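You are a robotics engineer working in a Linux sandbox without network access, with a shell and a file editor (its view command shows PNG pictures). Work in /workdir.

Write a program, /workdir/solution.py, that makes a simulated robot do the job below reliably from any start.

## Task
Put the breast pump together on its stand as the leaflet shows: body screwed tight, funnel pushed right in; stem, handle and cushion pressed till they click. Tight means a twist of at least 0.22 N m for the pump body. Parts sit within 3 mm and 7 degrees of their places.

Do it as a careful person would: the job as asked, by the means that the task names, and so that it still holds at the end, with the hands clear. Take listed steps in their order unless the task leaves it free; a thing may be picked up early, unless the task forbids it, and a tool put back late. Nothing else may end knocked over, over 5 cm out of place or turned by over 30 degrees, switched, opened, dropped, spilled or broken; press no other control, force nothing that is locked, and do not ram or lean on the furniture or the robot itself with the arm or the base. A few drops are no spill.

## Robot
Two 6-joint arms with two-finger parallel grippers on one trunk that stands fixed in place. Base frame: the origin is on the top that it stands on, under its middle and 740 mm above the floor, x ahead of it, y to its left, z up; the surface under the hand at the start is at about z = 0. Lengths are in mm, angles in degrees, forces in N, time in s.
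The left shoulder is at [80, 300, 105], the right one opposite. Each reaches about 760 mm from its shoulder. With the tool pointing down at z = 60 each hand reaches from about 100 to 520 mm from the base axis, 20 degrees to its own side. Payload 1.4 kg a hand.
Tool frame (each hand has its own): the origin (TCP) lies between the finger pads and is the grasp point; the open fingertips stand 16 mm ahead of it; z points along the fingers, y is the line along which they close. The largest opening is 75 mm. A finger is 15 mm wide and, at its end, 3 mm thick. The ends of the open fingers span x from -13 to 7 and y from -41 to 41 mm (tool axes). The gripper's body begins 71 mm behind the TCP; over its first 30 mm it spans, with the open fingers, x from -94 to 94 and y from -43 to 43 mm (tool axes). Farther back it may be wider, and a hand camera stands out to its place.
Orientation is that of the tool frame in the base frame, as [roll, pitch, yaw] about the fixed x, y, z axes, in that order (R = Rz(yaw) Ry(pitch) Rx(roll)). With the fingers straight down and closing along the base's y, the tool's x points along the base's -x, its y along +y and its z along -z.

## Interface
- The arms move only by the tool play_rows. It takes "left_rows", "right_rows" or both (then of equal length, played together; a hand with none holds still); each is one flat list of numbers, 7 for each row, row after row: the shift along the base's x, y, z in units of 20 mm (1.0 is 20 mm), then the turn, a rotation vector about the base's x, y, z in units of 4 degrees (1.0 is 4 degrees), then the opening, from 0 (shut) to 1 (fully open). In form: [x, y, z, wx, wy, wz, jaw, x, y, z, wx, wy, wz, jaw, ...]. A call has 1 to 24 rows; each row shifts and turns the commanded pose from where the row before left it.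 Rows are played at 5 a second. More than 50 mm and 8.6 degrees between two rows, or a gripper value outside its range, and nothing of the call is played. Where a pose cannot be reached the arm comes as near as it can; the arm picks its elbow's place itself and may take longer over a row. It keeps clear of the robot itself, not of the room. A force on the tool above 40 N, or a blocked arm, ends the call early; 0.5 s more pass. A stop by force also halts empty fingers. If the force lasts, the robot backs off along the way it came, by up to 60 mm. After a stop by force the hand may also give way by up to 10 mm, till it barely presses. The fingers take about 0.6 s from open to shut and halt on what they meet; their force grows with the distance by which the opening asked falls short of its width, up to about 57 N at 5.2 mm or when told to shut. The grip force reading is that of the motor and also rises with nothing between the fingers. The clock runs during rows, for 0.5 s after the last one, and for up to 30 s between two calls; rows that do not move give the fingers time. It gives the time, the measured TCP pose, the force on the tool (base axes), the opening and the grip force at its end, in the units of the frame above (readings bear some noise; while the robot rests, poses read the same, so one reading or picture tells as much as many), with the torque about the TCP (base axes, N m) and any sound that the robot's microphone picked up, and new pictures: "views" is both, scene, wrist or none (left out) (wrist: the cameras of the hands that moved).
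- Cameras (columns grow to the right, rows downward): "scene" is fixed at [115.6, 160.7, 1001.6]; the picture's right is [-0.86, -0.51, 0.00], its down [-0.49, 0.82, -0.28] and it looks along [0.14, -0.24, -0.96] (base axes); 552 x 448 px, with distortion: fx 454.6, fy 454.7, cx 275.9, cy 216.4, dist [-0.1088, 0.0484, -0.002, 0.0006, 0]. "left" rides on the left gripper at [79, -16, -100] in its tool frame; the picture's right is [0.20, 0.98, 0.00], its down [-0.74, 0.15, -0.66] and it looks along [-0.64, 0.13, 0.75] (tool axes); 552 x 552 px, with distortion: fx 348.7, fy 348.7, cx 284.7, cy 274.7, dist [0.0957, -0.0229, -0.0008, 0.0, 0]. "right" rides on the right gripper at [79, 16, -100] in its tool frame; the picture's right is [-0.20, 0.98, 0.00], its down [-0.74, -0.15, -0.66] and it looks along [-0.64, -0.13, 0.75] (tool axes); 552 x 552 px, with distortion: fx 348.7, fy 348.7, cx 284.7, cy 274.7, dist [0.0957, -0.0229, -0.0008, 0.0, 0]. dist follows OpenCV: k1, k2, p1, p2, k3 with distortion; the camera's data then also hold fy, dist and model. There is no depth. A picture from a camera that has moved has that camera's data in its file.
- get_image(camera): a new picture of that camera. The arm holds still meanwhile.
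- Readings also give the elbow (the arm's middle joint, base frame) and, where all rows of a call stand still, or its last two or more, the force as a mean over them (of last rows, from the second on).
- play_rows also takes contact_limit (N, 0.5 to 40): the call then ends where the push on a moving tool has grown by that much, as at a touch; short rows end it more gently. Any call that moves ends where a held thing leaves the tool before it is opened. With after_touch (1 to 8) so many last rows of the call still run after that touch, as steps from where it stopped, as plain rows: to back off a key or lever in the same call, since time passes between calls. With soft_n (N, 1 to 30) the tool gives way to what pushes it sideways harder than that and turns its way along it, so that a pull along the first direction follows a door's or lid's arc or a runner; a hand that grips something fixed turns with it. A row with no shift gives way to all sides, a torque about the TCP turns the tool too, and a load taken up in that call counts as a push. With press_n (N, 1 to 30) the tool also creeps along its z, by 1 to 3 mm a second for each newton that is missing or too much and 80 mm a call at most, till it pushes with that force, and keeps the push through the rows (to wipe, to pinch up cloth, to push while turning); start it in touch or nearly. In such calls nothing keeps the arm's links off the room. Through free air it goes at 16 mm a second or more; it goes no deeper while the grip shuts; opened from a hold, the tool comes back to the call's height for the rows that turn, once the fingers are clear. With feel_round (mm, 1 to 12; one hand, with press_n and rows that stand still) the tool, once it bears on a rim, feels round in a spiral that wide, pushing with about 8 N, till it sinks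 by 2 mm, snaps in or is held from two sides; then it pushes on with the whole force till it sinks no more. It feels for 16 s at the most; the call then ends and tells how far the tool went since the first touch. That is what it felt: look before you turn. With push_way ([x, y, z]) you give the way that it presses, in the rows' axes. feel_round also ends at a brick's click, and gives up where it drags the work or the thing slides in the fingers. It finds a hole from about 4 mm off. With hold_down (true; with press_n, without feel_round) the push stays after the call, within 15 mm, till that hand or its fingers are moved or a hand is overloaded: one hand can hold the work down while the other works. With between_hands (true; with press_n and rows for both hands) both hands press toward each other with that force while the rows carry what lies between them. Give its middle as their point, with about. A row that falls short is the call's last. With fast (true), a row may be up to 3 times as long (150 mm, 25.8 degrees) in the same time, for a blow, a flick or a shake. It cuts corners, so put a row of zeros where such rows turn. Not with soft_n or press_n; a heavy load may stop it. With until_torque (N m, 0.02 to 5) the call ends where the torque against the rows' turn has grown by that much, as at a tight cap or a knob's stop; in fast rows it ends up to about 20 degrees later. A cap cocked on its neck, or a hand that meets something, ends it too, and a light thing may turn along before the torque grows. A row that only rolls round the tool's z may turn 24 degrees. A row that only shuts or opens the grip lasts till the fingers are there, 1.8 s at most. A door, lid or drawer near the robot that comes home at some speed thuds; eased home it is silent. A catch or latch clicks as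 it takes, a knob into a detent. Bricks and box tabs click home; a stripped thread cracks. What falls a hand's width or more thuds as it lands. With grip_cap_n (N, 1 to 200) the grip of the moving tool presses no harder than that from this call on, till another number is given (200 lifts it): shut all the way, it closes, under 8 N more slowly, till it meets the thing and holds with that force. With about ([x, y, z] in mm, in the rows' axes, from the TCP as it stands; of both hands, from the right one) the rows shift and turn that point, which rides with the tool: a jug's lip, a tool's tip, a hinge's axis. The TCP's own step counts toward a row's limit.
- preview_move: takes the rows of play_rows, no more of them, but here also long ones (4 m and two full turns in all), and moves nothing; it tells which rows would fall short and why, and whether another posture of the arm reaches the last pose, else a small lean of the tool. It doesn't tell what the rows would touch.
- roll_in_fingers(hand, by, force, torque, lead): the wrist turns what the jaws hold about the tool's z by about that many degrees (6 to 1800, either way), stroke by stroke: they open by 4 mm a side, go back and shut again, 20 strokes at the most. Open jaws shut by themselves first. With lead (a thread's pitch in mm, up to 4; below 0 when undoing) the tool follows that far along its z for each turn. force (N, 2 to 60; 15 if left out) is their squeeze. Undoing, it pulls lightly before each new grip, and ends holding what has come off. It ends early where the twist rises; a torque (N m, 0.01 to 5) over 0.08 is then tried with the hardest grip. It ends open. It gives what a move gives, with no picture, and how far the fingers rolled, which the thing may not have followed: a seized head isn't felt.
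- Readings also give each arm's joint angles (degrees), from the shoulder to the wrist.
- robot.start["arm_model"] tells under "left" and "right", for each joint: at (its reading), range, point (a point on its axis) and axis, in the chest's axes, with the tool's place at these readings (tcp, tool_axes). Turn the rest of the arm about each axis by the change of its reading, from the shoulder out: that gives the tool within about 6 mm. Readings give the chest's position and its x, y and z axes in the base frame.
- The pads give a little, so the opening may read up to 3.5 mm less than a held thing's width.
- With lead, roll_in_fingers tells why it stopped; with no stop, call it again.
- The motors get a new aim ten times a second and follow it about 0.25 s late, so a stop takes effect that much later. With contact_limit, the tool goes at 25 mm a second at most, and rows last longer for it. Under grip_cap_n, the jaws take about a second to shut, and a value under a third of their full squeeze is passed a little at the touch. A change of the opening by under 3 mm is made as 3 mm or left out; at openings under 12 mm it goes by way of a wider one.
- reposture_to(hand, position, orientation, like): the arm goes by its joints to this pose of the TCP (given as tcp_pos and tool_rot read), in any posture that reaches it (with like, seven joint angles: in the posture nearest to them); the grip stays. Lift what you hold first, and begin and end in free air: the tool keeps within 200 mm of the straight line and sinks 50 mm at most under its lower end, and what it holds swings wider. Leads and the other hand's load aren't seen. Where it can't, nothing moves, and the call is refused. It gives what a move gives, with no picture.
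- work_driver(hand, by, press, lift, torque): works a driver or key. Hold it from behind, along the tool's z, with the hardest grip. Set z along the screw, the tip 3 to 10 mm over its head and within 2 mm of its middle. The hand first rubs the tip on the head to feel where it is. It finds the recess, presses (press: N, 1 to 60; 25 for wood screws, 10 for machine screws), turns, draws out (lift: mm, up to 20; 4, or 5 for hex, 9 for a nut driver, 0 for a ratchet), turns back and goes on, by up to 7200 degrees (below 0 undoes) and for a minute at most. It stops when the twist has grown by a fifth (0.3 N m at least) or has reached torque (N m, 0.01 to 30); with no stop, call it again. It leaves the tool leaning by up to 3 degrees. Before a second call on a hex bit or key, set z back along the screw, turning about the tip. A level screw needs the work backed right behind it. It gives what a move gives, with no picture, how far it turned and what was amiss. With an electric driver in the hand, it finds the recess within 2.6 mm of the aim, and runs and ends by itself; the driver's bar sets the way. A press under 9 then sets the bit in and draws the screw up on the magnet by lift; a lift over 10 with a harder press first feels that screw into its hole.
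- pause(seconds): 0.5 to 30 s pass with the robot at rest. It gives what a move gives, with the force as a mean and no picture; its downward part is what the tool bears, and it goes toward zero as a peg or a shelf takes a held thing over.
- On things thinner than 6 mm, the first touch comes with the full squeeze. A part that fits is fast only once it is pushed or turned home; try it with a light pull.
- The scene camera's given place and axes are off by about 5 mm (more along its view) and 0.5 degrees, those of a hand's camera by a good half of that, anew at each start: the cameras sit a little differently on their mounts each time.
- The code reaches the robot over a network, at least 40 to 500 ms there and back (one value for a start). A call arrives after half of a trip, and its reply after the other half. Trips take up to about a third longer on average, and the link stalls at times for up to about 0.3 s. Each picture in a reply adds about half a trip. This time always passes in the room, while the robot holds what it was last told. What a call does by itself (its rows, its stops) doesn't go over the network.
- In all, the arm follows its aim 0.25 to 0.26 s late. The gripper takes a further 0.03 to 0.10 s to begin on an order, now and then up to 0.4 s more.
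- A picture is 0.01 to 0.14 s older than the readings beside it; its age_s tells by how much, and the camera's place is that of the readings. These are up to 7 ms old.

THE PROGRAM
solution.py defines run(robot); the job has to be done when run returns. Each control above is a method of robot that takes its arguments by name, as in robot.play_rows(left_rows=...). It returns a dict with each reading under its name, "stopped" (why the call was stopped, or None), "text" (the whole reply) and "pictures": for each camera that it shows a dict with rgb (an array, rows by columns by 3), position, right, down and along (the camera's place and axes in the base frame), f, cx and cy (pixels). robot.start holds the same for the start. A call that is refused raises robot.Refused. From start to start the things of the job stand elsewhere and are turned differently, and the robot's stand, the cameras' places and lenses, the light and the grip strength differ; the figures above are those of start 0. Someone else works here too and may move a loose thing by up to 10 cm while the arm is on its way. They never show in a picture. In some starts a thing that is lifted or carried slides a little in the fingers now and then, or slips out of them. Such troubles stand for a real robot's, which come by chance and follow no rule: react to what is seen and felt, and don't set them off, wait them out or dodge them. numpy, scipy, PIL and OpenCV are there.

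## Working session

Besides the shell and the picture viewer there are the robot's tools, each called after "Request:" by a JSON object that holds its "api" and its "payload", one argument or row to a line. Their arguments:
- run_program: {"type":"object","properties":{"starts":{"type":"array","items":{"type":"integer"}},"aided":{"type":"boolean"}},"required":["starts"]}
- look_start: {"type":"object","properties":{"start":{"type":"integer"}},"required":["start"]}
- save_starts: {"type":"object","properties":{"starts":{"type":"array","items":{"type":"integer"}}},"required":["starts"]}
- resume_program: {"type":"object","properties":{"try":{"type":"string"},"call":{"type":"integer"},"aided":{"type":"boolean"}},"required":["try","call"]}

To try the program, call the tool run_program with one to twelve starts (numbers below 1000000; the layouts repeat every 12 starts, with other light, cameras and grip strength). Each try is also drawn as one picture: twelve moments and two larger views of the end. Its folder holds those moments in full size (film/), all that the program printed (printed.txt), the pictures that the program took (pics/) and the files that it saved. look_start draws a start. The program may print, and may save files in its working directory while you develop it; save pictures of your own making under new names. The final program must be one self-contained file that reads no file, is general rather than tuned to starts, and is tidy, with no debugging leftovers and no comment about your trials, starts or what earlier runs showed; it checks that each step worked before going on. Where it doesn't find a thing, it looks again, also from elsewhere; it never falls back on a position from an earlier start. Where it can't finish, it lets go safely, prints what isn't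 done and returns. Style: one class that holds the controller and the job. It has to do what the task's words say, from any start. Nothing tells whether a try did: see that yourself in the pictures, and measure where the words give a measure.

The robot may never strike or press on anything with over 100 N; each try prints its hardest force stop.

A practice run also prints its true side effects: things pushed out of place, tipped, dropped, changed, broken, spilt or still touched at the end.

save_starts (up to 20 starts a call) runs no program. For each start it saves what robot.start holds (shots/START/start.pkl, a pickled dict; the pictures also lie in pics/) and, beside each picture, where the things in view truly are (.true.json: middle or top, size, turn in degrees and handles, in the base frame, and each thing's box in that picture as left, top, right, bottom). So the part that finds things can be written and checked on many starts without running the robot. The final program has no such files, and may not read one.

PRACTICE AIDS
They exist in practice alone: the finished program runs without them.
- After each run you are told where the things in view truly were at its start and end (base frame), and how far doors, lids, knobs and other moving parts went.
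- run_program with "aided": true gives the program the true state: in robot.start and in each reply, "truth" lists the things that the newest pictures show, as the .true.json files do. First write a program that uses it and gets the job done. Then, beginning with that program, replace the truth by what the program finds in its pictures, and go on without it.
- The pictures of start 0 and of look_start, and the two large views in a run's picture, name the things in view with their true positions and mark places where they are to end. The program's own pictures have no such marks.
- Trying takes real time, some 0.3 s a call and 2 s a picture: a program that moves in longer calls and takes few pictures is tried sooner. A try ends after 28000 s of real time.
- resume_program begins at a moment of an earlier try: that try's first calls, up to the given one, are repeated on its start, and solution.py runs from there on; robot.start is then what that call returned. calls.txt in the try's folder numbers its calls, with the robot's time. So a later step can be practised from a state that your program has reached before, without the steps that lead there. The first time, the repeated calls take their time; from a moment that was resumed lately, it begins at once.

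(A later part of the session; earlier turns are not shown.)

View /workdir/pics/m.png

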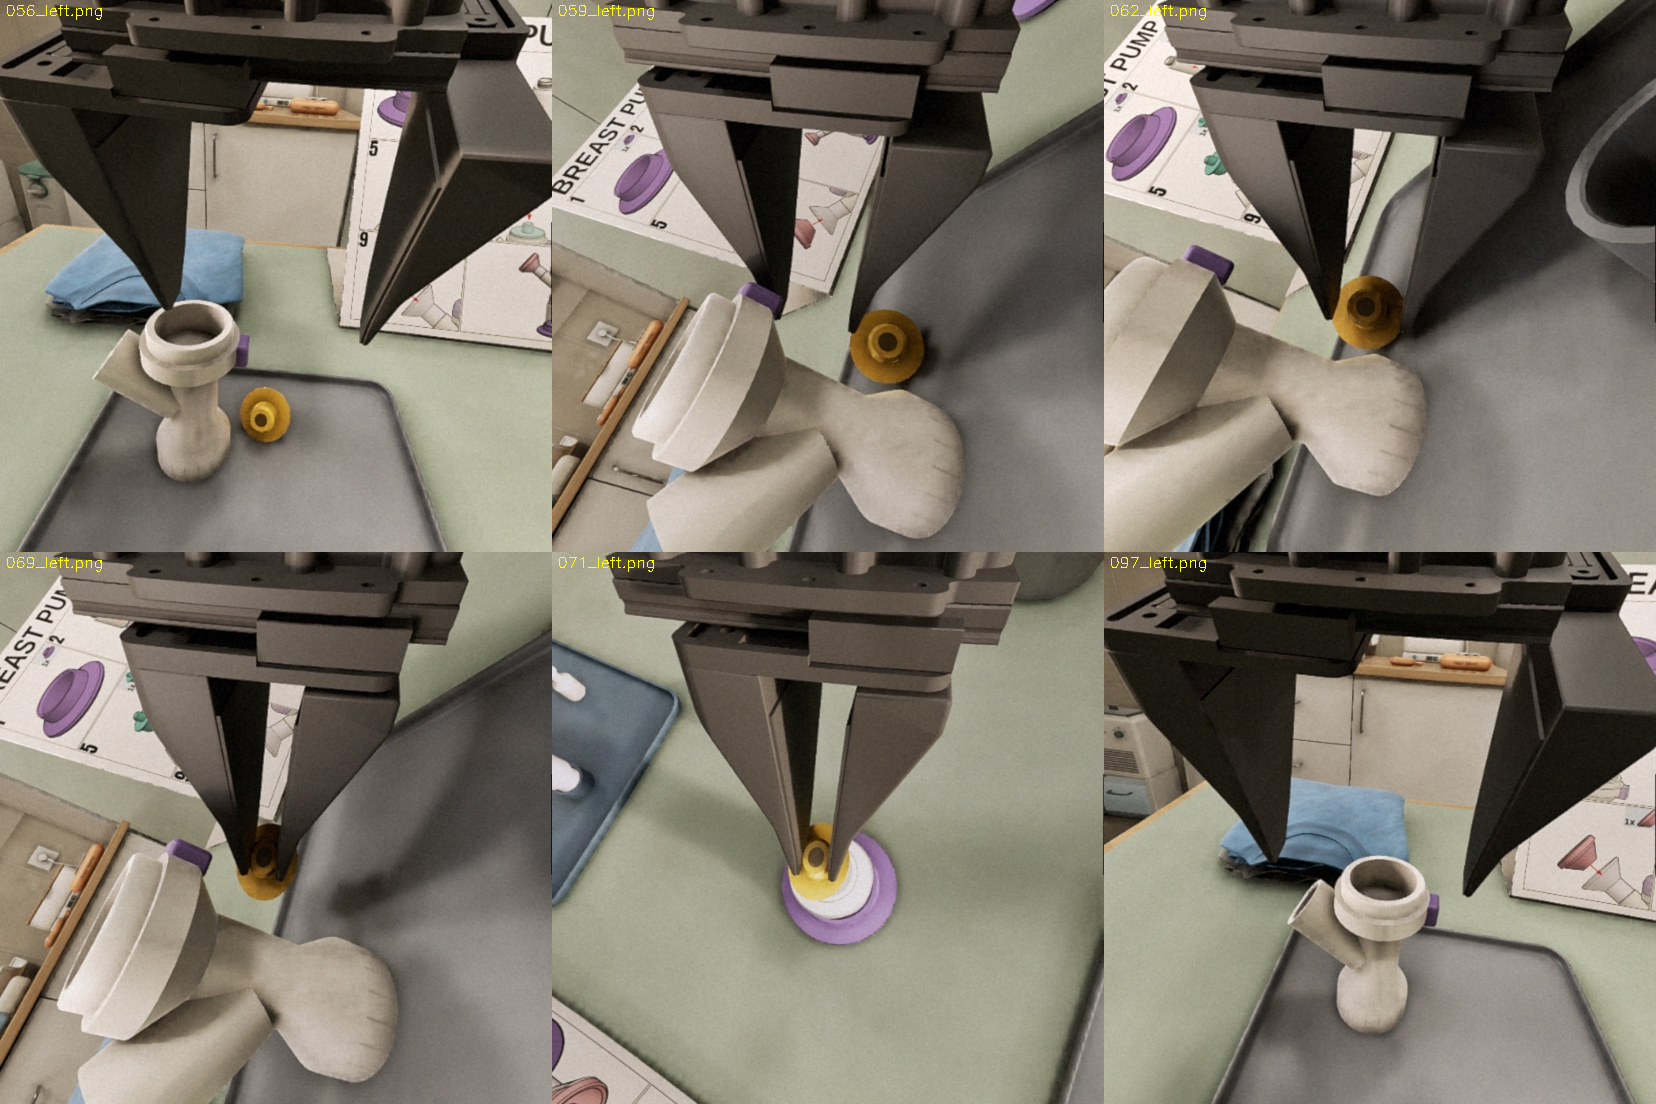

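```bash
cd /workdir; cat src/e_core.py
```

```text
# ---------------------------------------------------------------- the job

FIXED = union(lathe([(0, 0), (48, 0), (48, 80), (28, 110), (28, 700), (0, 700)], 8),
              *[moved(shape, shift(place * (1, 1, 0))) for place in SHOULDER.values()
                for shape in (box(-38, 38, 102, 0, 22), lathe([(0, 0), (45, 0), (45, 105), (0, 105)], 8))])
DRIFT = scatter((0.2, 0.2, 0.2, 0.5, 0.5, 0.5))
ROOM, BERTH = 12.0, 10.0
PAD_GIVE = 0.8
UNSEEN_HEIGHT = 115.0
BLOCKING_FORCE = 15.0


def least_costly(options):
    return min(options, key=lambda option: option.cost)


class Trouble(Exception):
    """A step did not go as planned."""


class PumpJob:
    """Keeps the estimate of the scene, moves the arms and works through the leaflet's steps."""

    def __init__(self, robot):
        self.robot = robot
        self.random = np.random.default_rng(0)
        self.nodes, self.arms, self.heard = {}, {}, ''
        self.seated, self.clicked, self.screwed, self.holder = [], False, 0.0, None
        self.met, self.ruled_out, self.shunned, self.table_colours = set(), [], [], defaultdict(list)
        self.cov = np.diag(np.tile([0.6, 0.6, 0.6, 3, 3, 3, 15, 15, 15], 2) ** 2)
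        for k, hand in enumerate(SIDE):
            arm = self.arms[hand] = Record(at=slice(9 * k, 9 * k + 9), error=np.zeros(9), trim=np.zeros(6),
                                           opening=FULL_GAP, held=None)
            self.read_arm(hand, robot.start)
            arm.aim = arm.q
            self.put(hand, None, EYE, DRIFT)
            self.put(hand + ' camera', hand, camera_mount(hand), scatter((0.25, 0.25, 0.25, 3, 3, 3)))
        scene = robot.start['pictures']['scene']
        turned = Rotation.from_matrix(np.c_[scene['right'], scene['down'], scene['along']]).as_rotvec(degrees=True)
        self.put('scene camera', None, to_pose(np.r_[turned, scene['position']]), scatter((0.5, 0.5, 0.5, 5, 5, 10)))
        for name in SHAPES:
            self.put(name, None, EYE, ON_TRAY)
            self.nodes[name].known = False
        for tray, load in TRAYS.items():
            for name, spot in load.items():
                self.put(name, tray, shift(spot), ON_TRAY)
        for hand, arm in self.arms.items():
            self.observe(hand, None, chain(hand, arm.q)[-1], np.diag([0, 0, 0, 1, 1, 1]) / 4.0 ** 2)

    # ------------------------------------------------------------ the estimate
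    # Each hand, camera and thing is a node with a pose in its parent's frame. The filter's state holds
    # the errors of these poses and, for each arm, the errors of its joint readings and of its base.

    def put(self, name, parent, local, spread):
        """Starts a node anew, with nothing known of it but this pose and covariance."""
        if name not in self.nodes:
            self.nodes[name] = Record(at=slice(len(self.cov), len(self.cov) + 6))
            self.cov = np.pad(self.cov, (0, 6))
        node = self.nodes[name]
        node.parent, node.local, node.known = parent, local, True
        self.cov[node.at] = self.cov[:, node.at] = 0
        self.cov[node.at, node.at] = spread

    def loosen(self, name, spread):
        at = self.nodes[name].at
        self.cov[at, at] += spread

    def things(self):
        return [name for name in SHAPES if all(self.nodes[n].known for n in self.lineage(name))]

    def frames(self, hand, q):
        error = self.arms[hand].error
        return shift(error[6:]) @ chain(hand, q + error[:6])

    def solve(self, hand, T):
        """The joint readings at which the tool truly has these poses."""
        error = self.arms[hand].error
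        return joint_angles(hand, shift(-error[6:]) @ T @ inv(self.nodes[hand].local)) - error[:6]

    def locate(self, name):
        """A node's pose in the base frame, and how that turns and shifts with the filter's state."""
        if name is None:
            return EYE, np.zeros((6, len(self.cov)))
        node = self.nodes[name]
        T, J = self.locate(node.parent)
        if name in SIDE:
            arm = self.arms[name]
            links = self.frames(name, arm.q)
            T, J[:, arm.at] = links[-1], np.c_[joint_axes(name, links), np.eye(6)[:, 3:]]
        T = T @ node.local
        J[:, node.at] = adjoint(T)
        return T, J

    def where(self, name):
        return self.locate(name)[0]

    def relative(self, name, reference):
        (T, J), (base, J_base) = self.locate(name), self.locate(reference)
        return inv(base) @ T, adjoint(inv(T)) @ (J - J_base)

    def observe(self, name, reference, seen, information):
        """Takes in that a node was seen at this pose in the frame of another."""
        T, J = self.relative(name, reference)
        gain = self.cov @ J.T @ np.linalg.solve(np.eye(6) + information @ J @ self.cov @ J.T, information)
        change = gain @ to_vector(inv(T) @ seen)
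        self.cov -= gain @ (J @ self.cov)
        self.cov = (self.cov + self.cov.T) / 2
        for arm in self.arms.values():
            arm.error = arm.error + change[arm.at]
        for node in self.nodes.values():
            node.local = node.local @ to_pose(change[node.at])

    def attach(self, name, parent):
        """From now on the node moves with this parent."""
        node, A = self.nodes[name], np.eye(len(self.cov))
        node.local, A[node.at] = self.relative(name, parent)
        node.parent, self.cov = parent, A @ self.cov @ A.T

    def lineage(self, name):
        return [] if name is None else [name] + self.lineage(self.nodes[name].parent)

    def riding_on(self, name):
        return [thing for thing in self.things() if name in self.lineage(thing)]

    # ------------------------------------------------------------ the arms

    def read_arm(self, hand, reply):
        arm = self.arms[hand]
        turned = Rotation.from_euler('xyz', reply[hand + '_tool_rot'], degrees=True).as_rotvec(degrees=True)
        arm.q = joint_angles(hand, to_pose(np.r_[turned, reply[hand + '_tcp_pos']]))
        arm.gap, arm.force = reply[hand + '_finger_gap'], np.array(reply[hand + '_ft_force'])
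        arm.torque = np.array(reply[hand + '_wrist_torque'])

    def call(self, control, **arguments):
        reply = getattr(self.robot, control)(**arguments)
        self.heard += str(reply.get('heard', ''))
        self.clicked |= 'snap' in str(reply.get('heard', ''))
        for hand, arm in self.arms.items() if control != 'get_image' else ():
            before = arm.q
            self.read_arm(hand, reply)
            node, kept = self.nodes[hand], np.exp(-np.abs(arm.q - before).max() / 50)
            node.local = to_pose(kept * to_vector(node.local))
            self.cov[node.at] *= kept
            self.cov[:, node.at] *= kept
            self.loosen(hand, (1 - kept ** 2) * DRIFT)
        return reply

    def play(self, paths, **options):
        """Plays a list of joint angles for each given hand, then a row at rest; tells whether they ran through."""
        ways, rows = {}, {}
        for hand, path in paths.items():
            if leeway(np.array(path)).min() < -25:
                raise Trouble(f'the {hand} arm cannot reach that far')
            q = [self.arms[hand].aim, *np.clip(path, JOINT_LOW, JOINT_HIGH)]
            ways[hand] = np.concatenate([q[:1]] + [self.joint_steps(hand, a, b, 40, 7.5) for a, b in zip(q, q[1:])])
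        count = max(len(q) for q in ways.values())
        for hand, q in ways.items():
            arm, T = self.arms[hand], chain(hand, q[np.minimum(np.arange(count + 1), len(q) - 1)])[:, -1]
            rows[hand] = np.c_[np.diff(T[:, :3, 3], axis=0) / 20, to_vector(T[1:] @ inv(T[:-1]))[:, :3] / 4,
                               np.full(count, arm.opening / FULL_GAP)]
            arm.aim = q[-1]
        for k in range(0, count, 24):
            batch = {hand + '_rows': r[k:k + 24].ravel().tolist() for hand, r in rows.items()}
            reply = self.call('play_rows', **batch, **options)
            if reply['stopped'] or any('out of reach' in key for key in reply):
                for hand in paths:
                    self.arms[hand].aim = self.arms[hand].q
                slip = re.search(r'row (\d+).*held thing left', str(reply['stopped']))
                if slip:
                    # A soft part that gives in the grip is reported in the same way as one that is lost.
                    for hand in paths:
                        self.check_held(hand)
                    rest = {hand: q[min(k + int(slip[1]), len(q) - 1):] for hand, q in ways.items()}
                    return self.play(rest, **options)
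                for hand in paths:
                    self.arms[hand].trim = np.zeros(6)
                return False
        return True

    def check_held(self, hand):
        arm = self.arms[hand]
        if arm.held and arm.gap < 0.35 * arm.width:
            self.lose(arm.held)

    def lose(self, name):
        """Gives up the place of a part that has got away."""
        for arm in self.arms.values():
            arm.held = None if arm.held == name else arm.held
        self.attach(name, None)
        self.nodes[name].known = False
        self.met.add(name)
        self.clicked = False
        raise Trouble(f'the {name} has got away')

    def joint_steps(self, hand, a, b, step, angle):
        """Joint angles from a, which is left out, to b, so close that the tool moves by no more than step and angle."""
        T = chain(hand, np.linspace(a, b, 9))[:, -1]
        x = to_vector(inv(T[:-1]) @ T[1:])
        n = int(np.ceil(8 * max(norm(x[:, 3:], axis=1).max() / step, norm(x[:, :3], axis=1).max() / angle, 0.1)))
        return np.linspace(a, b, n + 1)[1:]

    def follow(self, hand, poses, **options):
        """Takes the tool through these true poses."""
        arm, q = self.arms[hand], self.solve(hand, np.array(poses))
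        if leeway(q).min() < -8:
            raise Trouble(f'the {hand} arm cannot reach that far')
        return self.play({hand: q + arm.trim}, **options)

    def move(self, hand, T, step=12.0, **options):
        return self.follow(hand, between(self.where(hand), T, step, step / 2.5), **options)

    def retreat(self, hand, way):
        """Draws an empty hand away, more along its fingers where the arm does not reach that far."""
        T = self.where(hand)
        poses = shift(np.linspace(way, -norm(way) * T[:3, 2], 4)) @ T
        self.move(hand, poses[leeway(self.solve(hand, poses)).clip(max=3).argmax()], 8)

    def settle(self, hand, T, tolerance=0.5):
        """Makes up for the joints' give and friction until the tool is at T."""
        arm = self.arms[hand]
        for allowed in np.linspace(tolerance, tolerance + 0.8, 7):
            miss = to_vector(inv(self.where(hand)) @ T)
            if norm(miss[3:]) < allowed and norm(miss[:3]) < 1.5 * allowed:
                return
            if norm(miss[3:]) > 2.5 and norm(arm.force) > BLOCKING_FORCE:
                self.shunned.append(T)
                raise Trouble(f'the {hand} hand has met something')
            arm.trim = np.clip(0.4 * arm.trim + 0.6 * (arm.aim - arm.q), -2, 2)
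            self.follow(hand, [T])

    def set_opening(self, hand, opening, **options):
        self.arms[hand].opening = opening
        self.play({hand: [self.arms[hand].aim] * 3}, **options)

    # ------------------------------------------------------------ keeping clear

    def balls(self, hand, q, gap):
        """Centres, for each set of joint angles, and radii of the balls that fill an arm."""
        links = self.frames(hand, q)
        groups = [(links[..., k, :, :], np.array(balls, float)) for k, balls in LINK_BALLS.items()]
        groups.append((links[..., 6, :, :] @ self.nodes[hand].local, hand_balls(hand, gap)))
        centres = np.concatenate([apply(T, balls[:, :3]) for T, balls in groups], -2)
        return centres, np.concatenate([balls[:, 3] for _, balls in groups])

    def solids(self, names, view_from=EYE):
        poses = {name: view_from @ self.where(name) for name in names}
        return [(poses[name] @ frame, solid) for name in names for frame, solid in SHAPES[name].solids]

    def clearance(self, hand, q, gap=None, ignore=(), laden=False, berth=BERTH):
        """The least room round an arm at each set of joint angles.

        Laden counts what it holds. The other arm is given this berth, or is left out with None.
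        """
        arm, other = self.arms[hand], self.arms[OTHER[hand]]
        centres, radii = self.balls(hand, q, arm.gap if gap is None else gap)
        own = norm(centres[:, :6] - centres[:, -4, None], axis=2).min(1) - radii[0] - radii[-4]
        carried = self.riding_on(hand)
        if laden and carried:
            load = np.concatenate([apply(self.relative(name, hand)[0], SKINS[name]) for name in carried])
            centres = np.concatenate([centres, apply(self.frames(hand, q)[:, -1] @ self.nodes[hand].local, load)], 1)
            radii = np.r_[radii, np.ones(len(load))]
        centres, radii = centres[:, 2:], radii[2:]
        points = centres.reshape(-1, 3)
        obstacles = self.solids([name for name in self.things() if name not in carried and name not in ignore])
        unmapped = UNSEEN_HEIGHT * any(not self.nodes[tray].known for tray in TRAYS)
        room = np.minimum(distance(obstacles + FIXED.solids, points), points[:, 2] - unmapped)
        if berth is not None:
            theirs, sizes = self.balls(OTHER[hand], other.q, other.gap)
            coarse = (sizes > 10) | (np.arange(len(sizes)) % 5 == 0)
            middle = theirs.mean(0)
            near = np.flatnonzero((np.abs(points - middle) < np.abs(theirs - middle).max(0) + 110).all(1))
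            room[near] = np.minimum(room[near], (cdist(points[near], theirs[coarse]) - sizes[coarse] - berth).min(1))
        return np.minimum(own, (room.reshape(len(q), -1) - radii).min(1))

    def route(self, hand, goal):
        """Joint angles to pass through on a free way to the goal."""
        start = self.arms[hand].q
        ends = np.array([start, goal])
        tight, tips = self.clearance(hand, ends, laden=True) - 1, chain(hand, ends)[:, -1, :3, 3]
        least_leeway = min(leeway(ends).min(), 2)

        def free(*corners):
            for a, b in zip(corners, corners[1:]):
                q = self.joint_steps(hand, a, b, 10, 4)
                wanted = (tight + 0.1 * cdist(chain(hand, q)[:, -1, :3, 3], tips)).min(1).clip(max=ROOM)
                if leeway(q).min() < least_leeway or (self.clearance(hand, q, laden=True) < wanted).any():
                    return False
            return True

        def shortened(way):
            for k in range(len(way) - 2, 0, -1):
                if free(way[k - 1], way[k + 1]):
                    del way[k]
            return way[1:]

        if free(start, goal):
            return [goal]
        trees = [[start]], [[goal]]
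        for attempt in range(400):
            ours, theirs = trees[attempt % 2], trees[1 - attempt % 2]
            way = ours[0 if attempt < 8 else self.random.integers(len(ours))]
            if attempt < 8:
                q = way[-1] + np.array([0, -1, 0, 0.3, 0, 0]) * 7 * (1 + attempt // 2)
            else:
                q = way[-1] + self.random.normal(size=(6, 6)) * self.random.uniform(4, 30)
                q = np.clip(q, JOINT_LOW + 4, JOINT_HIGH - 4)
                q = q[self.clearance(hand, q, laden=True).argmax()]
            q = np.clip(q, JOINT_LOW + 4, JOINT_HIGH - 4)
            if free(way[-1], q):
                ours.append(way + [q])
                for rest in sorted(theirs, key=lambda w: norm(w[-1] - q))[:2]:
                    if free(q, rest[-1]):
                        return shortened((ours[-1] + rest[::-1])[::1 - attempt % 2 * 2])
        raise Trouble(f'no free way for the {hand} arm')

    def travel(self, hand, T):
        """Takes the tool to T on a way that keeps clear of everything known."""
        arm, goal = self.arms[hand], self.solve(hand, T)
        if leeway(goal) < -1:
            raise Trouble(f'the {hand} arm cannot reach that far')
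        corners, path = [arm.aim] + self.route(hand, goal), []
        for a, b in zip(corners, corners[1:]):
            path += [*self.joint_steps(hand, a, b, 30, 7), b]
        arm.trim = np.zeros(6)
        if not self.play({hand: path}):
            raise Trouble(f'the {hand} arm was stopped on its way')
        self.renew_aim(hand)

    def renew_aim(self, hand):
        """Takes up the measured pose where a free arm is far from its aim, as the robot may cut a move short."""
        arm = self.arms[hand]
        if norm((chain(hand, arm.aim) - chain(hand, arm.q))[-1, :3, 3]) > 6:
            arm.aim, arm.trim = arm.q, np.zeros(6)

    def rest(self, hand, clear_of=None):
        """Folds an arm up, turned aside where the other hand has to work near it."""
        poses = shift(SHOULDER[hand]) @ rz(SIDE[hand] * np.array([15, 50, 85])) @ shift((177, 0, 125)) @ aimed(0, 25)
        T = poses[0 if clear_of is None else norm((poses[:, :3, 3] - clear_of)[:, :2], axis=1).clip(max=230).argmax()]
        if np.abs(self.arms[hand].q - self.solve(hand, T)).max() > 5:
            self.travel(hand, T)

    # ------------------------------------------------------------ measuring

    def picture(self, camera):
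        view = make_view(self.call('get_image', camera=camera)['pictures'][camera])
        view.camera = camera + ' camera'
        table = apply(inv(self.where(view.camera)), TABLE[np.abs(TABLE[:, 1]) < 450])
        if in_picture(view, table).any():
            self.table_colours[view.camera].append(table_colour(view, table[in_picture(view, table)]))
        return view

    def cover(self, view, name):
        """What may hide a thing, in the camera's frame."""
        W = inv(self.where(view.camera))
        balls = [self.balls(hand, arm.q, arm.gap) for hand, arm in self.arms.items()]
        balls = np.concatenate([np.c_[apply(W, centres), radii + 0.8] for centres, radii in balls])
        return Record(balls=balls[(balls[:, 2] > 0) & (norm(balls[:, :3], axis=1) > balls[:, 3] + 15)],
                      solids=self.solids([thing for thing in self.things() if thing != name], W))

    def calibrate_mount(self, hand, picture):
        """Finds how a hand's camera sits from where the fingers show in its picture."""
        view, shape, bare = make_view(picture), jaws(self.arms[hand].gap), Record(balls=np.zeros((0, 4)), solids=[])
        C, J = self.relative(hand, hand + ' camera')
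        fits = [refine(view, shape, C @ shift(offset), C, J @ self.cov @ J.T, bare, (14, 10, 8, 6, 4, 3, 2, 1.5))
                for offset in np.r_[np.zeros((1, 3)), 4 * np.eye(3), -4 * np.eye(3)]]
        fit = max(fits, key=lambda f: f.quality)
        if fit.quality > 0.4:
            noise = scatter((0.1, 0.1, 0.1, 0.3, 0.3, 0.3))
            self.observe(hand, hand + ' camera', fit.pose, softened(fit.information, noise))

    def shape(self, name):
        """A thing's shape as it is now: a soft part is squashed between the fingers."""
        for hand, arm in self.arms.items():
            if arm.held == name and PARTS[name].squeeze < 200:
                across, S = self.relative(hand, name)[0][:3, 1], EYE.copy()
                S[:3, :3] -= np.outer(across, across) * np.clip(1 - (arm.gap + PAD_GIVE) / arm.width, 0, 0.5)
                return moved(SHAPES[name], S)
        return SHAPES[name]

    def fit(self, view, name):
        """The best fit of a thing near where it is expected, or None where too little of it would show."""
        shape, cover = self.shape(name), self.cover(view, name)
        C, J = self.relative(name, view.camera)
        spread = J @ self.cov @ J.T
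        line = outline(view, shape, C, cover, step=4)
        if line.shown < 0.3 or line.weight.sum() < 8:
            return None
        motion = edge_motion(view, line, C)
        blur = np.sqrt(np.percentile((motion @ spread * motion).sum(1), 90))
        poses = [C] + [T for _, T in (slide(view, shape, C, 3 * blur + 3, cover) if blur > 1.5 else ())]
        for variance, axis in zip(*map(np.transpose, np.linalg.eigh(spread[:2, :2]))):
            if variance > 7 ** 2:
                poses += [C @ to_pose(k * spread[:, :2] @ axis / np.sqrt(variance)) for k in (-2.6, -1.3, 1.3, 2.6)]
        firmness = np.linalg.inv(spread + scatter((0.5,) * 6))
        fits = [refine(view, shape, T, C, 4 * spread + scatter((1.5, 1.5, 1.5, 1, 1, 1)), cover) for T in poses]
        for fit in fits:
            miss = to_vector(inv(C) @ fit.pose)
            fit.surprise = miss @ firmness @ miss
        return max(fits, key=lambda f: f.quality * min(1, f.shown / line.shown + 0.2) - 0.002 * min(f.surprise, 50))

    def take_in(self, view, name, fit):
        sight = inv(fit.pose)[:3, 3] - SKINS[name].mean(0)
        noise = scatter((0.4, 0.4, 0.4, 0.25, 0.25, 0.25), shift(SKINS[name].mean(0)))
        noise[3:, 3:] += np.outer(sight, sight) * (0.2 / np.ptp(SKINS[name], axis=0).mean() + 0.008) ** 2
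        if name == 'bottle':
            # From the side, the clear plastic hardly shows how it leans toward the camera.
            tipping = np.cross(UP, unit(sight))
            noise[:3, :3] += np.outer(tipping, tipping) * (7 * norm(tipping) ** 4) ** 2
        self.observe(name, view.camera, fit.pose, softened(fit.information, noise / fit.shown))

    def unsettle(self, name):
        """Allows for a thing having been moved, having settled or having slid in the fingers."""
        parent = self.nodes[name].parent
        if parent in SIDE:
            self.loosen(name, scatter((2, 10, 2, 4, 1, 4), self.relative(parent, name)[0]))
        elif name in self.seated:
            self.loosen(name, scatter((3, 3, 0, 0.5, 0.5, 0.5) if name in ROCKERS else (1, 1, 4, 0.5, 0.5, 1)))
        elif name in PARTS and parent == PARTS[name].on:
            self.loosen(name, scatter((6, 6, 4, 3, 3, 3)))
        elif name in SHAPES:
            T = self.where(name)
            roll = 1 if angle_between(T[:3, 2], UP) < 20 else 8
            self.loosen(name, scatter((roll, roll, 8, 12, 12, roll / 2), inv(T) @ shift(self.middle(name))))

    def measure(self, view, name):
        """Updates a thing from a picture; gives True if it was seen, False if it is missing, None if it is hidden."""
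        fit, before = self.fit(view, name), self.cov.copy()
        if fit is None:
            return None
        if fit.quality < SURE_FIT or fit.surprise > 25:
            lineage = [thing for thing in self.lineage(name) if thing in SHAPES]
            to_beat = max(SURE_FIT, fit.quality + (0.1 if fit.surprise < 25 else -0.03))
            for things in filter(None, (lineage[:1], lineage[1:])):
                for thing in things:
                    self.unsettle(thing)
                wider = self.fit(view, name)
                if wider and wider.surprise < 25 and wider.quality > to_beat:
                    fit = wider
                    break
            else:
                self.cov = before
        if fit.quality < GOOD_FIT:
            return False
        self.take_in(view, name, fit)
        return True

    def look(self, camera, *names):
        view = self.picture(camera)
        return [self.measure(view, name) for name in names]
```

```bash
cd /workdir; cat dev/fake.py; cat dev/job.py; cat dev/res.sh; cat dev/x_wedge.py; cat dev/rests.py
```

```text
import sys,json,os; sys.path.insert(0,'/workdir/dev')
from job import *
class Fake:
    class Refused(Exception): pass
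    def __init__(s,n):
        s.start=pickle.load(open(f'/workdir/shots/{n}/start.pkl','rb')); s.L={k:v for k,v in s.start.items()}; s.rows=0
        th={}
        for c in('left','right','scene'):
            for t in json.load(open(f'/workdir/shots/{n}/pics/000_{c}.true.json'))['things']: th[t['name']]=t
        s.start['truth']=s.L['truth']=list(th.values()); s.L.update(text='',stopped=None)
        s.T={h:shift(s.start[h+'_tcp_pos']) for h in SIDE}
        for h in SIDE: s.T[h][:3,:3]=Rotation.from_euler('xyz',s.start[h+'_tool_rot'],degrees=True).as_matrix()
    def get_image(s,camera): return s.L
    def play_rows(s,**a):
        for h in SIDE:
            if h+'_rows' in a:
                for r in np.reshape(a[h+'_rows'],(-1,7)):
                    assert norm(r[:3])<2.5 and norm(r[3:6])<2.15
                    s.T[h][:3,3]+=20*r[:3]; s.T[h][:3,:3]=Rotation.from_rotvec(4*r[3:6],degrees=True).as_matrix()@s.T[h][:3,:3]; s.rows+=1
                s.L[h+'_finger_gap']=max(r[6]*75,s.job.width.get(h,0))
                s.L[h+'_tcp_pos']=s.T[h][:3,3].copy(); s.L[h+'_tool_rot']=Rotation.from_matrix(s.T[h][:3,:3]).as_euler('xyz',degrees=True)
        return dict(s.L)
class Kin(Job):
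    width={}; total=0
    def say(s,*a):
        if a[0] in('GRASP','TURN','TWIST','TROUBLE') or 'Traceback' in str(a[0]): print(*a,file=s.out)
    def ck(s,*a): pass
    def calibrate_mount(s,*a): pass
    def look(s,c,*names): s.n+=1; s.pics=getattr(s,'pics',0)+1; return [True]*len(names)
    def grasp(s,name,grip,h): s.width[grip.hand]=grip.width; super().grasp(name,grip,h)
    def set_opening(s,h,o,**k):
        if o>0: s.width[h]=0
        super().set_opening(h,o,**k)
    def bearing(s,h,T,way,f): return s.solve(h,T)
    def press(s,h,T,way,forces): s.heard='snap'*(max(forces)>8); s.n+=len(forces)
    def tighten(s):
        n=s.n; super().tighten(); return s.n>n
    def is_home(s,name):
        s.nodes[name].local=PARTS[name].seat@rise(6*(name=='body'))@rz(heading((inv(PARTS[name].seat)@s.nodes[name].local)[:3,0])); return True
    def examine(s,h,name): s.go_to_see(h,s.middle(name),200)
    def show(s): pass
    def glance(s):
        if not s.nodes['stand'].known: s.seed()
if __name__=='__main__':
    os.makedirs('/tmp/fake',exist_ok=True); os.chdir('/tmp/fake')
    for n in sys.argv[1:]:
        r=Fake(n); s=r.job=Kin(r); s.out=open(f'/tmp/fake/{n}.txt','w',buffering=1); t=time.process_time()
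        try: s.run()
        except (Exception,KeyboardInterrupt) as e: s.say(traceback.format_exc())
        print(n,'calls',s.n,'pics',s.pics,'rows',r.rows,'cpu',round(time.process_time()-t),getattr(s,'done',[])[-1:])
from harness import *
def caller(k=2): return sys._getframe(k)
CUR=[]
def _tinit(t,msg):
    Exception.__init__(t,msg)
    if CUR: CUR[0].say('TROUBLE',msg,[(f.name,f.lineno) for f in traceback.extract_stack() if f.filename.endswith('pump.py')][2:]); print('trouble:',msg)
Trouble.__init__=_tinit
class Job(Dev):
    def __init__(s,*a):
        s.table_colours=defaultdict(list); super().__init__(*a); s.clicked=s.clicked is True; CUR[:]=[s]
    def play(s,paths,**o):
        r=super().play(paths,**o); f=caller(); v=f.f_locals
        if f.f_code.co_name=='press':
            h,T,holder=v['hand'],v['T'],v['holder']; a=s.arms[h]
            s.say(f"F{v['force']}",a.force,'off',(s.where(h)-T)[:3,3],'gap',a.gap,*(['| H',s.arms[holder].force,(s.where(holder)-v['held_at'])[:3,3]] if holder else []))
        return r
    def end_stroke(s,hand,T):
        v=caller().f_locals; r=super().end_stroke(hand,T)
        s.say('STROKE',hand,round(r),*([f"twist {v['twist']:.2f} at",v['angle']] if 'twist' in v else [])); return r
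    def offset(s,name):
        r=super().offset(name); f=caller(); v=f.f_locals
        if f.f_code.co_name=='slide_in': s.say('in',name,v['goal'],np.array(r),'F',s.arms[v['hand']].force,'gap',s.arms[v['hand']].gap)
        if f.f_code.co_name in('shows_in_place','straighten','check_pump'): s.say('PLACE',name,v.get('sightings',''),np.array(r),s.tr(name))
        return r
    def attempt(s,step,*a):
        super().attempt(step,*a); label=' '.join([step.__name__,*a]); s.show(); s.done=getattr(s,'done',[])+[label]; s.ck(label)
    def show(s,*names):
        if 'truth' not in s.robot.start: return
        s.call('get_image',camera='scene')
        s.say('   TRUE',*[f"{n} {t['centre']} t{t['tilt']} y{t['yaw']:.0f} |" for n in names or ['stand']+s.seated for t in [truth_of(s.last,n)] if t])
    def grasp(s,name,grip,height):
        s.say('GRASP',name,grip.hand,f'cost {grip.cost:.1f} lean {angle_between(grip.pose[:3,2],-UP):.0f}',getattr(grip,'angle',''))
        try: super().grasp(name,grip,height)
        finally: s.say('   gap',s.arms[grip.hand].gap)
    def candidates(s,view,name):
        for fits in super().candidates(view,name):
            t=truth_of(s.last,name); cam=s.where(view.camera); m=np.array([f.merit for f in fits])
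            if len(fits) and not t: s.say('  find',view.camera[:5],name,f'unlisted {m.max():.2f}')
            elif len(fits):
                e=np.array([norm(apply(cam@f.pose,MID[name])[:2]-t['centre'][:2]) for f in fits]); ok=e<(60 if name in('leaflet',*TRAYS) else 40)
                s.say('  find',view.camera[:5],name,f"{m[ok].max(initial=0):.2f}/{m[~ok].max(initial=0):.2f}")
            yield fits
    def accept(s,view,name,fit):
        super().accept(view,name,fit)
        if fit.merit>0 and not getattr(s,'plan',0): s.say('FOUND',name,view.camera[:5],f'{fit.merit:.2f}',s.where(name)[:3,3],s.tr(name))
    def imagined(s):
        p=super().imagined(); p.plan=1; return p
    def search(s,view,*a):
        super().search(view,*a); im=view.rgb.copy()
        for k in s.things():
            for p in outline(view,SHAPES[k],s.relative(k,view.camera)[0],s.cover(view,k)).pixels.round().astype(int): im[p[1],p[0]]=(255,0,0)
        cv2.imwrite(f'fits/{s.n:03d}_search.png',im[...,::-1])
def go(robot,ck=None,f=None,cls=Job):
    s=cls(robot,ck)
    try: f(s) if f else s.run()
    except (Exception,KeyboardInterrupt) as e: s.say(traceback.format_exc()); print('EXC',repr(e))
    s.dump()
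# res.sh RUN CK step...   writes a stub that goes on from a checkpoint
R=$1; K=$2; shift; shift
cat > /workdir/solution.py <<X
import sys; sys.path.insert(0,'/workdir/dev')
from job import *
def f(s):
    for n in '$*'.split():
        s.attempt(s.mount,n) if n in PARTS else s.attempt(getattr(s,n))
    s.withdraw()
def run(robot): go(robot, ck='/workdir/runs/$R/ck$K.pkl', f=f)
X
from job import *
def prep(s):
    for h,a in s.arms.items():
        s.read_arm(h,s.robot.start); a.aim=a.q; a.trim=np.zeros(6); a.opening=a.gap; a.held=None
    s.put('cushion','funnel',PARTS['cushion'].seat,scatter((3,3,1,3,3,3))); s.jostle(2); s.loosen('funnel',scatter((2,2,0,.5,.5,.5)))
class X(Job):
    def press(self, hand, T, way, forces):
        holder, held_at = self.holder, self.where(self.holder)
        up=unit(UP-way*way[2]); side=np.cross(way,up); s=self
        for force,u,v in PLAN:
            paths = {hand: [self.bearing(hand, shift(u*up+v*side)@T, way, force)] * 2}
            q = self.solve(holder, shift(0.3 * force * brace(way)) @ held_at)
            paths[holder] = [q + self.arms[holder].trim + joint_give(holder, q, force * brace(way))] * 2
            ok=Dev.play(self,paths); off=(s.where(hand)-T)[:3,3]; M=np.array([way,up,side]); s.say('F',force,u,v,'off',M@off,'F',M@s.arms[hand].force,'H',M@(s.where(holder)-held_at)[:3,3])
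            if force>=16: s.show('cushion','funnel')
            if not ok or self.heard: break
def f(s):
    prep(s); s.heard=''; s.poke('cushion'); s.draw_back(s.holder,30*UP); s.holder=None; s.show('cushion','funnel')
PLAN=[(4,0,0),(4,0,0),(8,0,0),(12,0,0),(16,0,0),(20,0,0),(20,3,0),(20,6,0),(20,9,0),(20,3,0),(20,-3,0),(20,-6,0),(20,-9,0),(20,0,0),(20,0,6),(20,0,-6),(24,0,0),(28,0,0),(30,0,0),(32,0,0)]
from harness import *
from scipy.spatial import ConvexHull
rng=np.random.default_rng(0)
for name in PARTS:
    sh=SHAPES[name]; lo,hi=SKINS[name].min(0)-3,SKINS[name].max(0)+3
    if name=='valve': lo[2]=0
    P=rng.uniform(lo,hi,(400000,3)); d=distance(sh.solids,P); ins=P[(d<0)&(d>-2.5)]; com=ins.mean(0); ins=P[d<0]
    V=np.r_[sh.a,sh.b,ins[:3000]]; V=V[ConvexHull(V).vertices]-com
    # quasi-static: descend the support height from random directions
    D=unit(rng.normal(size=(600,3)))
    for step in np.r_[np.full(120,.03),np.full(60,.01),np.full(40,.003)]:
        c=unit(D[:,None]+step*rng.normal(size=(600,12,3))); c[:,0]=D; h=(c@V.T).max(2); D=c[np.arange(600),h.argmin(1)]
    up=-D; tilt=angle_between(up,UP); spin=wrap(180-heading(up))*(name in('body','handle'))
    G=[]
    for t,s_,u in zip(tilt,spin,up):
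        for g in G:
            if (angle_between(u,g[3])<12 if name in('body','handle') else abs(t-g[1])<6): g[0]+=1; break
        else: G.append([1,t,s_,u])
    print(name,com,[(f'{g[0]/6:.0f}%',round(g[1]),round(g[2])) for g in sorted(G,key=lambda g:-g[0]) if g[0]>8])
```

```bash
cd /workdir; cat dev/harness.py; cat dev/ed.py; sed -n '/^def skin/,/^$/p;/^def distance/,/^$/p' src/b_shapes.py; sed -n '/^def aimed/,/^$/p' src/a_geometry.py; sed -n '/^def likeness/,/^def outline/p' src/d_pictures.py | head -70
```

```text
import sys, pickle, time, os, traceback
sys.path.insert(0,'/workdir/dev')
import pump
from pump import *
np.set_printoptions(precision=1,suppress=True,linewidth=200)
NAME={'stand':'pump stand','bottle':'milk collecting bottle','body':'pump body','valve':'duckbill valve','diaphragm':'pump diaphragm','stem':'pull stem','funnel':'pump funnel','cushion':'funnel cushion','handle':'pump handle','grey tray':'grey drying tray','blue tray':'blue drying tray','leaflet':'breast pump leaflet'}
MID={'stand':(0,0,12),'bottle':(0,0,48),'body':(-10.8,0,47),'valve':(0,0,18.5),'diaphragm':(0,0,15),'stem':(0,0,16.5),'funnel':(0,0,35),'cushion':(0,0,14.5),'handle':(22.5,0,-30),'grey tray':(0,0,15.5),'blue tray':(0,0,53),'leaflet':(0,0,132.5)}
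def truth_of(L,name):
    for t in L.get('truth',[]) or []:
        if t['name']==NAME[name]: return t
def truepose(t,name):
    c=np.array(t['centre'],float); c[2]=t['foot_top_z'][0]+t['size'][2]/2
    return shift(c)@rz(t['yaw'])@shift(-np.array(MID[name]))
def draw(view,items,size=300,pad=15):
    ls=[outline(view,s,C,cv,step=1.5) for s,C,cv in items]
    px=np.concatenate([l.pixels for l in ls])
    if not len(px): return np.zeros((50,50,3),np.uint8)
    lo=np.maximum(px.min(0)-pad,0).astype(int); hi=(px.max(0)+pad).astype(int)
    crop=view.rgb[lo[1]:hi[1],lo[0]:hi[0]]; z=size/max(crop.shape[:2])
    im=cv2.resize(crop,None,fx=z,fy=z,interpolation=cv2.INTER_CUBIC)
    for j,l in enumerate(ls):
        for p in ((l.pixels-lo+.5)*z-.5).round().astype(int):
            if 0<=p[1]<im.shape[0] and 0<=p[0]<im.shape[1]: im[p[1],p[0]]=[(255,0,0),(0,0,255),(0,200,0)][j%3]
    return np.ascontiguousarray(im[::-1,::-1]) if view.rgb.shape[0]==552 else im
def tile(ims,path,width=1500):
    rows=[[]]; w=0
    for im in ims:
        if w+im.shape[1]>width and rows[-1]: rows.append([]); w=0
        rows[-1].append(im); w+=im.shape[1]
    W=max(sum(i.shape[1] for i in r) for r in rows); out=np.zeros((sum(max(i.shape[0] for i in r) for r in rows),W,3),np.uint8); y=0
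    for r in rows:
        x=0
        for i in r: out[y:y+i.shape[0],x:x+i.shape[1]]=i; x+=i.shape[1]
        y+=max(i.shape[0] for i in r)
    cv2.imwrite(path,out[...,::-1])
_mv=pump.make_view
def make_view(p):
    v=_mv(p); v.rgb=np.asarray(p['rgb']); return v
pump.make_view=make_view
class Dev(PumpJob):
    verbose=False
    def __init__(s,robot,ck=None):
        s.n=0; s.last=robot.start; s.out=open('log.txt','w',buffering=1); s.calls=[('start',{},s.strip(robot.start))]; s.truth={}
        s.note(robot.start); os.makedirs('fits',exist_ok=True)
        if ck: s.__dict__.update(pickle.load(open(ck,'rb'))); s.robot=robot
        else: super().__init__(robot)
    def strip(s,L): return {k:({c:{a:b for a,b in p.items() if a!='rgb'} for c,p in v.items()} if k=='pictures' else v) for k,v in L.items()}
    def note(s,L):
        for n in NAME:
            t=truth_of(L,n)
            if t: s.truth[n]=t
    def say(s,*a): print(f'[{s.n}]',*a,file=s.out)
    def ck(s,tag=''):
        pickle.dump({k:v for k,v in s.__dict__.items() if k not in('robot','out','last','calls')},open(f'ck{s.n}.pkl','wb')); s.say('CHECKPOINT',tag,'cpu',round(time.process_time()))
    def dump(s): pickle.dump(s.calls,open('calls.pkl','wb'))
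    def call(s,control,**a):
        s.n+=1; L=s.last=super().call(control,**a); s.calls.append((control,a,s.strip(L))); s.note(L)
        extra=[l for l in L['text'].split('\n') if l.strip() and not l.startswith(('time','left_','right_','chest','left joints','right joints','stops so far'))] if control!='get_image' else []
        if extra or L['stopped']: s.say('  !',control,L['stopped'],extra)
        return L
    def tr(s,name):
        t=truth_of(s.last,name)
        if not t: return ''
        T=s.where(name); return f"true {t['centre']} z{t['foot_top_z']} t{t['tilt']} y{t['yaw']:.0f} err {apply(T,MID[name])-t['centre']} t{angle_between(T[:3,2],UP):.1f} y{heading(T[:3,0]):.0f}"
    def brief(s,name):
        t=truth_of(s.last,name)
        return f"e{apply(s.where(name),MID[name])-t['centre']} t{t['tilt']}" if t else ''
    def fit(s,view,name,*a,**k):
        C=s.relative(name,view.camera)[0]; f=super().fit(view,name,*a,**k)
        if f is None: s.say('   ',view.camera[:5],name,'hidden'); return f
        m=SKINS[name].mean(0); d0,d1=norm(apply(C,m)),norm(apply(f.pose,m))
        s.say('   ',view.camera[:5],name,f'q{f.quality:.2f} s{f.shown:.2f} sur{f.surprise:.0f}',to_vector(inv(C)@f.pose),f'd{d0:.0f} r{d1-d0:.1f}',s.brief(name))
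        im=draw(view,[(s.shape(name),f.pose,s.cover(view,name))]); cv2.putText(im,f'{s.n} {name[:5]} {f.quality:.2f}',(2,12),0,.45,(255,255,0)); cv2.imwrite(f'fits/{s.n:03d}_{name.replace(" ","")}.png',im[...,::-1])
        return f
    def take_in(s,view,name,fit):
        super().take_in(view,name,fit); t=s.tr(name)
        if t and s.verbose: s.say('        ',t)
    def seed(s):
        for n,t in s.truth.items():
            loose=(.15,.15,5 if n in('body','handle','grey tray','blue tray','leaflet') else .5,4,4,.5)
            s.put(n,None,truepose(t,n),scatter(loose))
c,d,e,f,g=['/workdir/src/'+x for x in('c_things.py','d_pictures.py','e_core.py','f_search.py','g_job.py')]
def sub(f,a,b):
    s=open(f).read(); assert s.count(a)==1,(f,a,s.count(a)); open(f,'w').write(s.replace(a,b))
def span(f,a,b,new):
    s=open(f).read(); i=s.index(a); j=s.index(b,i+1) if b else len(s); open(f,'w').write(s[:i]+new+s[j:])
def skin(shape, pitch=7.0):
    """Points spread over the edges of a shape."""
    points = np.concatenate([shape.a + (shape.b - shape.a) * s for s in np.linspace(0, 1, 9)])
    return points[np.unique(np.round(points / pitch), axis=0, return_index=True)[1]]

def distance(solids, points):
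    """Signed distance from each point to the nearest solid, up to FIELD_PAD."""
    best = np.full(len(points), float(FIELD_PAD))
    for frame, solid in solids:
        centre, size = apply(frame, (solid.low + solid.high) / 2), np.abs(frame[:3, :3]) @ (solid.high - solid.low) / 2
        near = np.arange(len(points))
        for k in (1, 0, 2):
            near = near[np.abs(points[near, k] - centre[k]) < size[k] + FIELD_PAD - 1]
        p = apply(inv(frame), points[near])
        if hasattr(solid, 'planes'):
            d = (p @ solid.planes[:, :3].T + solid.planes[:, 3]).max(1)
        else:
            rows, columns = solid.field.shape
            d = solid.field[np.clip((p[:, 2] + FIELD_PAD) * FIELD_SCALE + 0.5, 0, rows - 1).astype(int),
                            np.minimum(np.hypot(p[:, 0], p[:, 1]) * FIELD_SCALE + 0.5, columns - 1).astype(int)]
        best[near] = np.minimum(best[near], d)
    return best

def aimed(azimuth, tilt):
    """The tool, leaning from straight down toward an azimuth, with its fingers closing level."""
    return rz(azimuth) @ ry(180 - np.asarray(tilt, float))

def likeness(view, name):
    """How much each pixel has the colour of a thing."""
    if name not in view.likeness:
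        if name in TINTS:
            red, blue = unit(np.array(TINTS[name]))
            along, across = view.tint @ (red, blue), view.tint @ (-blue, red)
            strong = np.clip(4 * along / norm(TINTS[name]) - 1, 0, 1)
            match = strong * np.exp(-(across / (0.04 + 0.3 * np.abs(along))) ** 2)
        else:
            pale = np.clip((0.2 - norm(view.tint, axis=2)) / 0.05, 0, 1)
            match = pale * np.clip((view.tint.sum(2) + 0.095) / 0.04, 0, 1)
        view.likeness[name] = (match * np.clip((view.shade + 1.8) / 0.4, 0, 1)).astype(np.float32)
    return view.likeness[name]


def coloured_spots(view, name, W, places, radius):
    """The places, spaced apart, round which the picture has a thing's colour; W leads into the camera's frame."""
    places = places[in_picture(view, apply(W, places))]
    points = apply(W, places)
    ring = rz(np.arange(0, 360, 45))[:, :2, 0]
    rings = np.r_[0.4 * ring, ring, 2.6 * ring] * radius * view.focal[0] / points[:, None, 2:]
    pixels = project(view, points)[:, None] + rings
    free = sample(view.bare, pixels)
    match = sample(likeness(view, name), pixels) * free
    inside = match[:, :16].sum(1) / np.maximum(free[:, :16].sum(1), 9)
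    score, spots = np.where(inside > 0.4, inside - 0.4 * match[:, 16:].mean(1), 0), []
    while len(spots) < (10 if name in TINTS or name in TRAYS else 30) and score.max(initial=0) > 0:
        spots.append(places[score.argmax()])
        score[norm(places - spots[-1], axis=1) < radius + 10] = 0
    return spots
```

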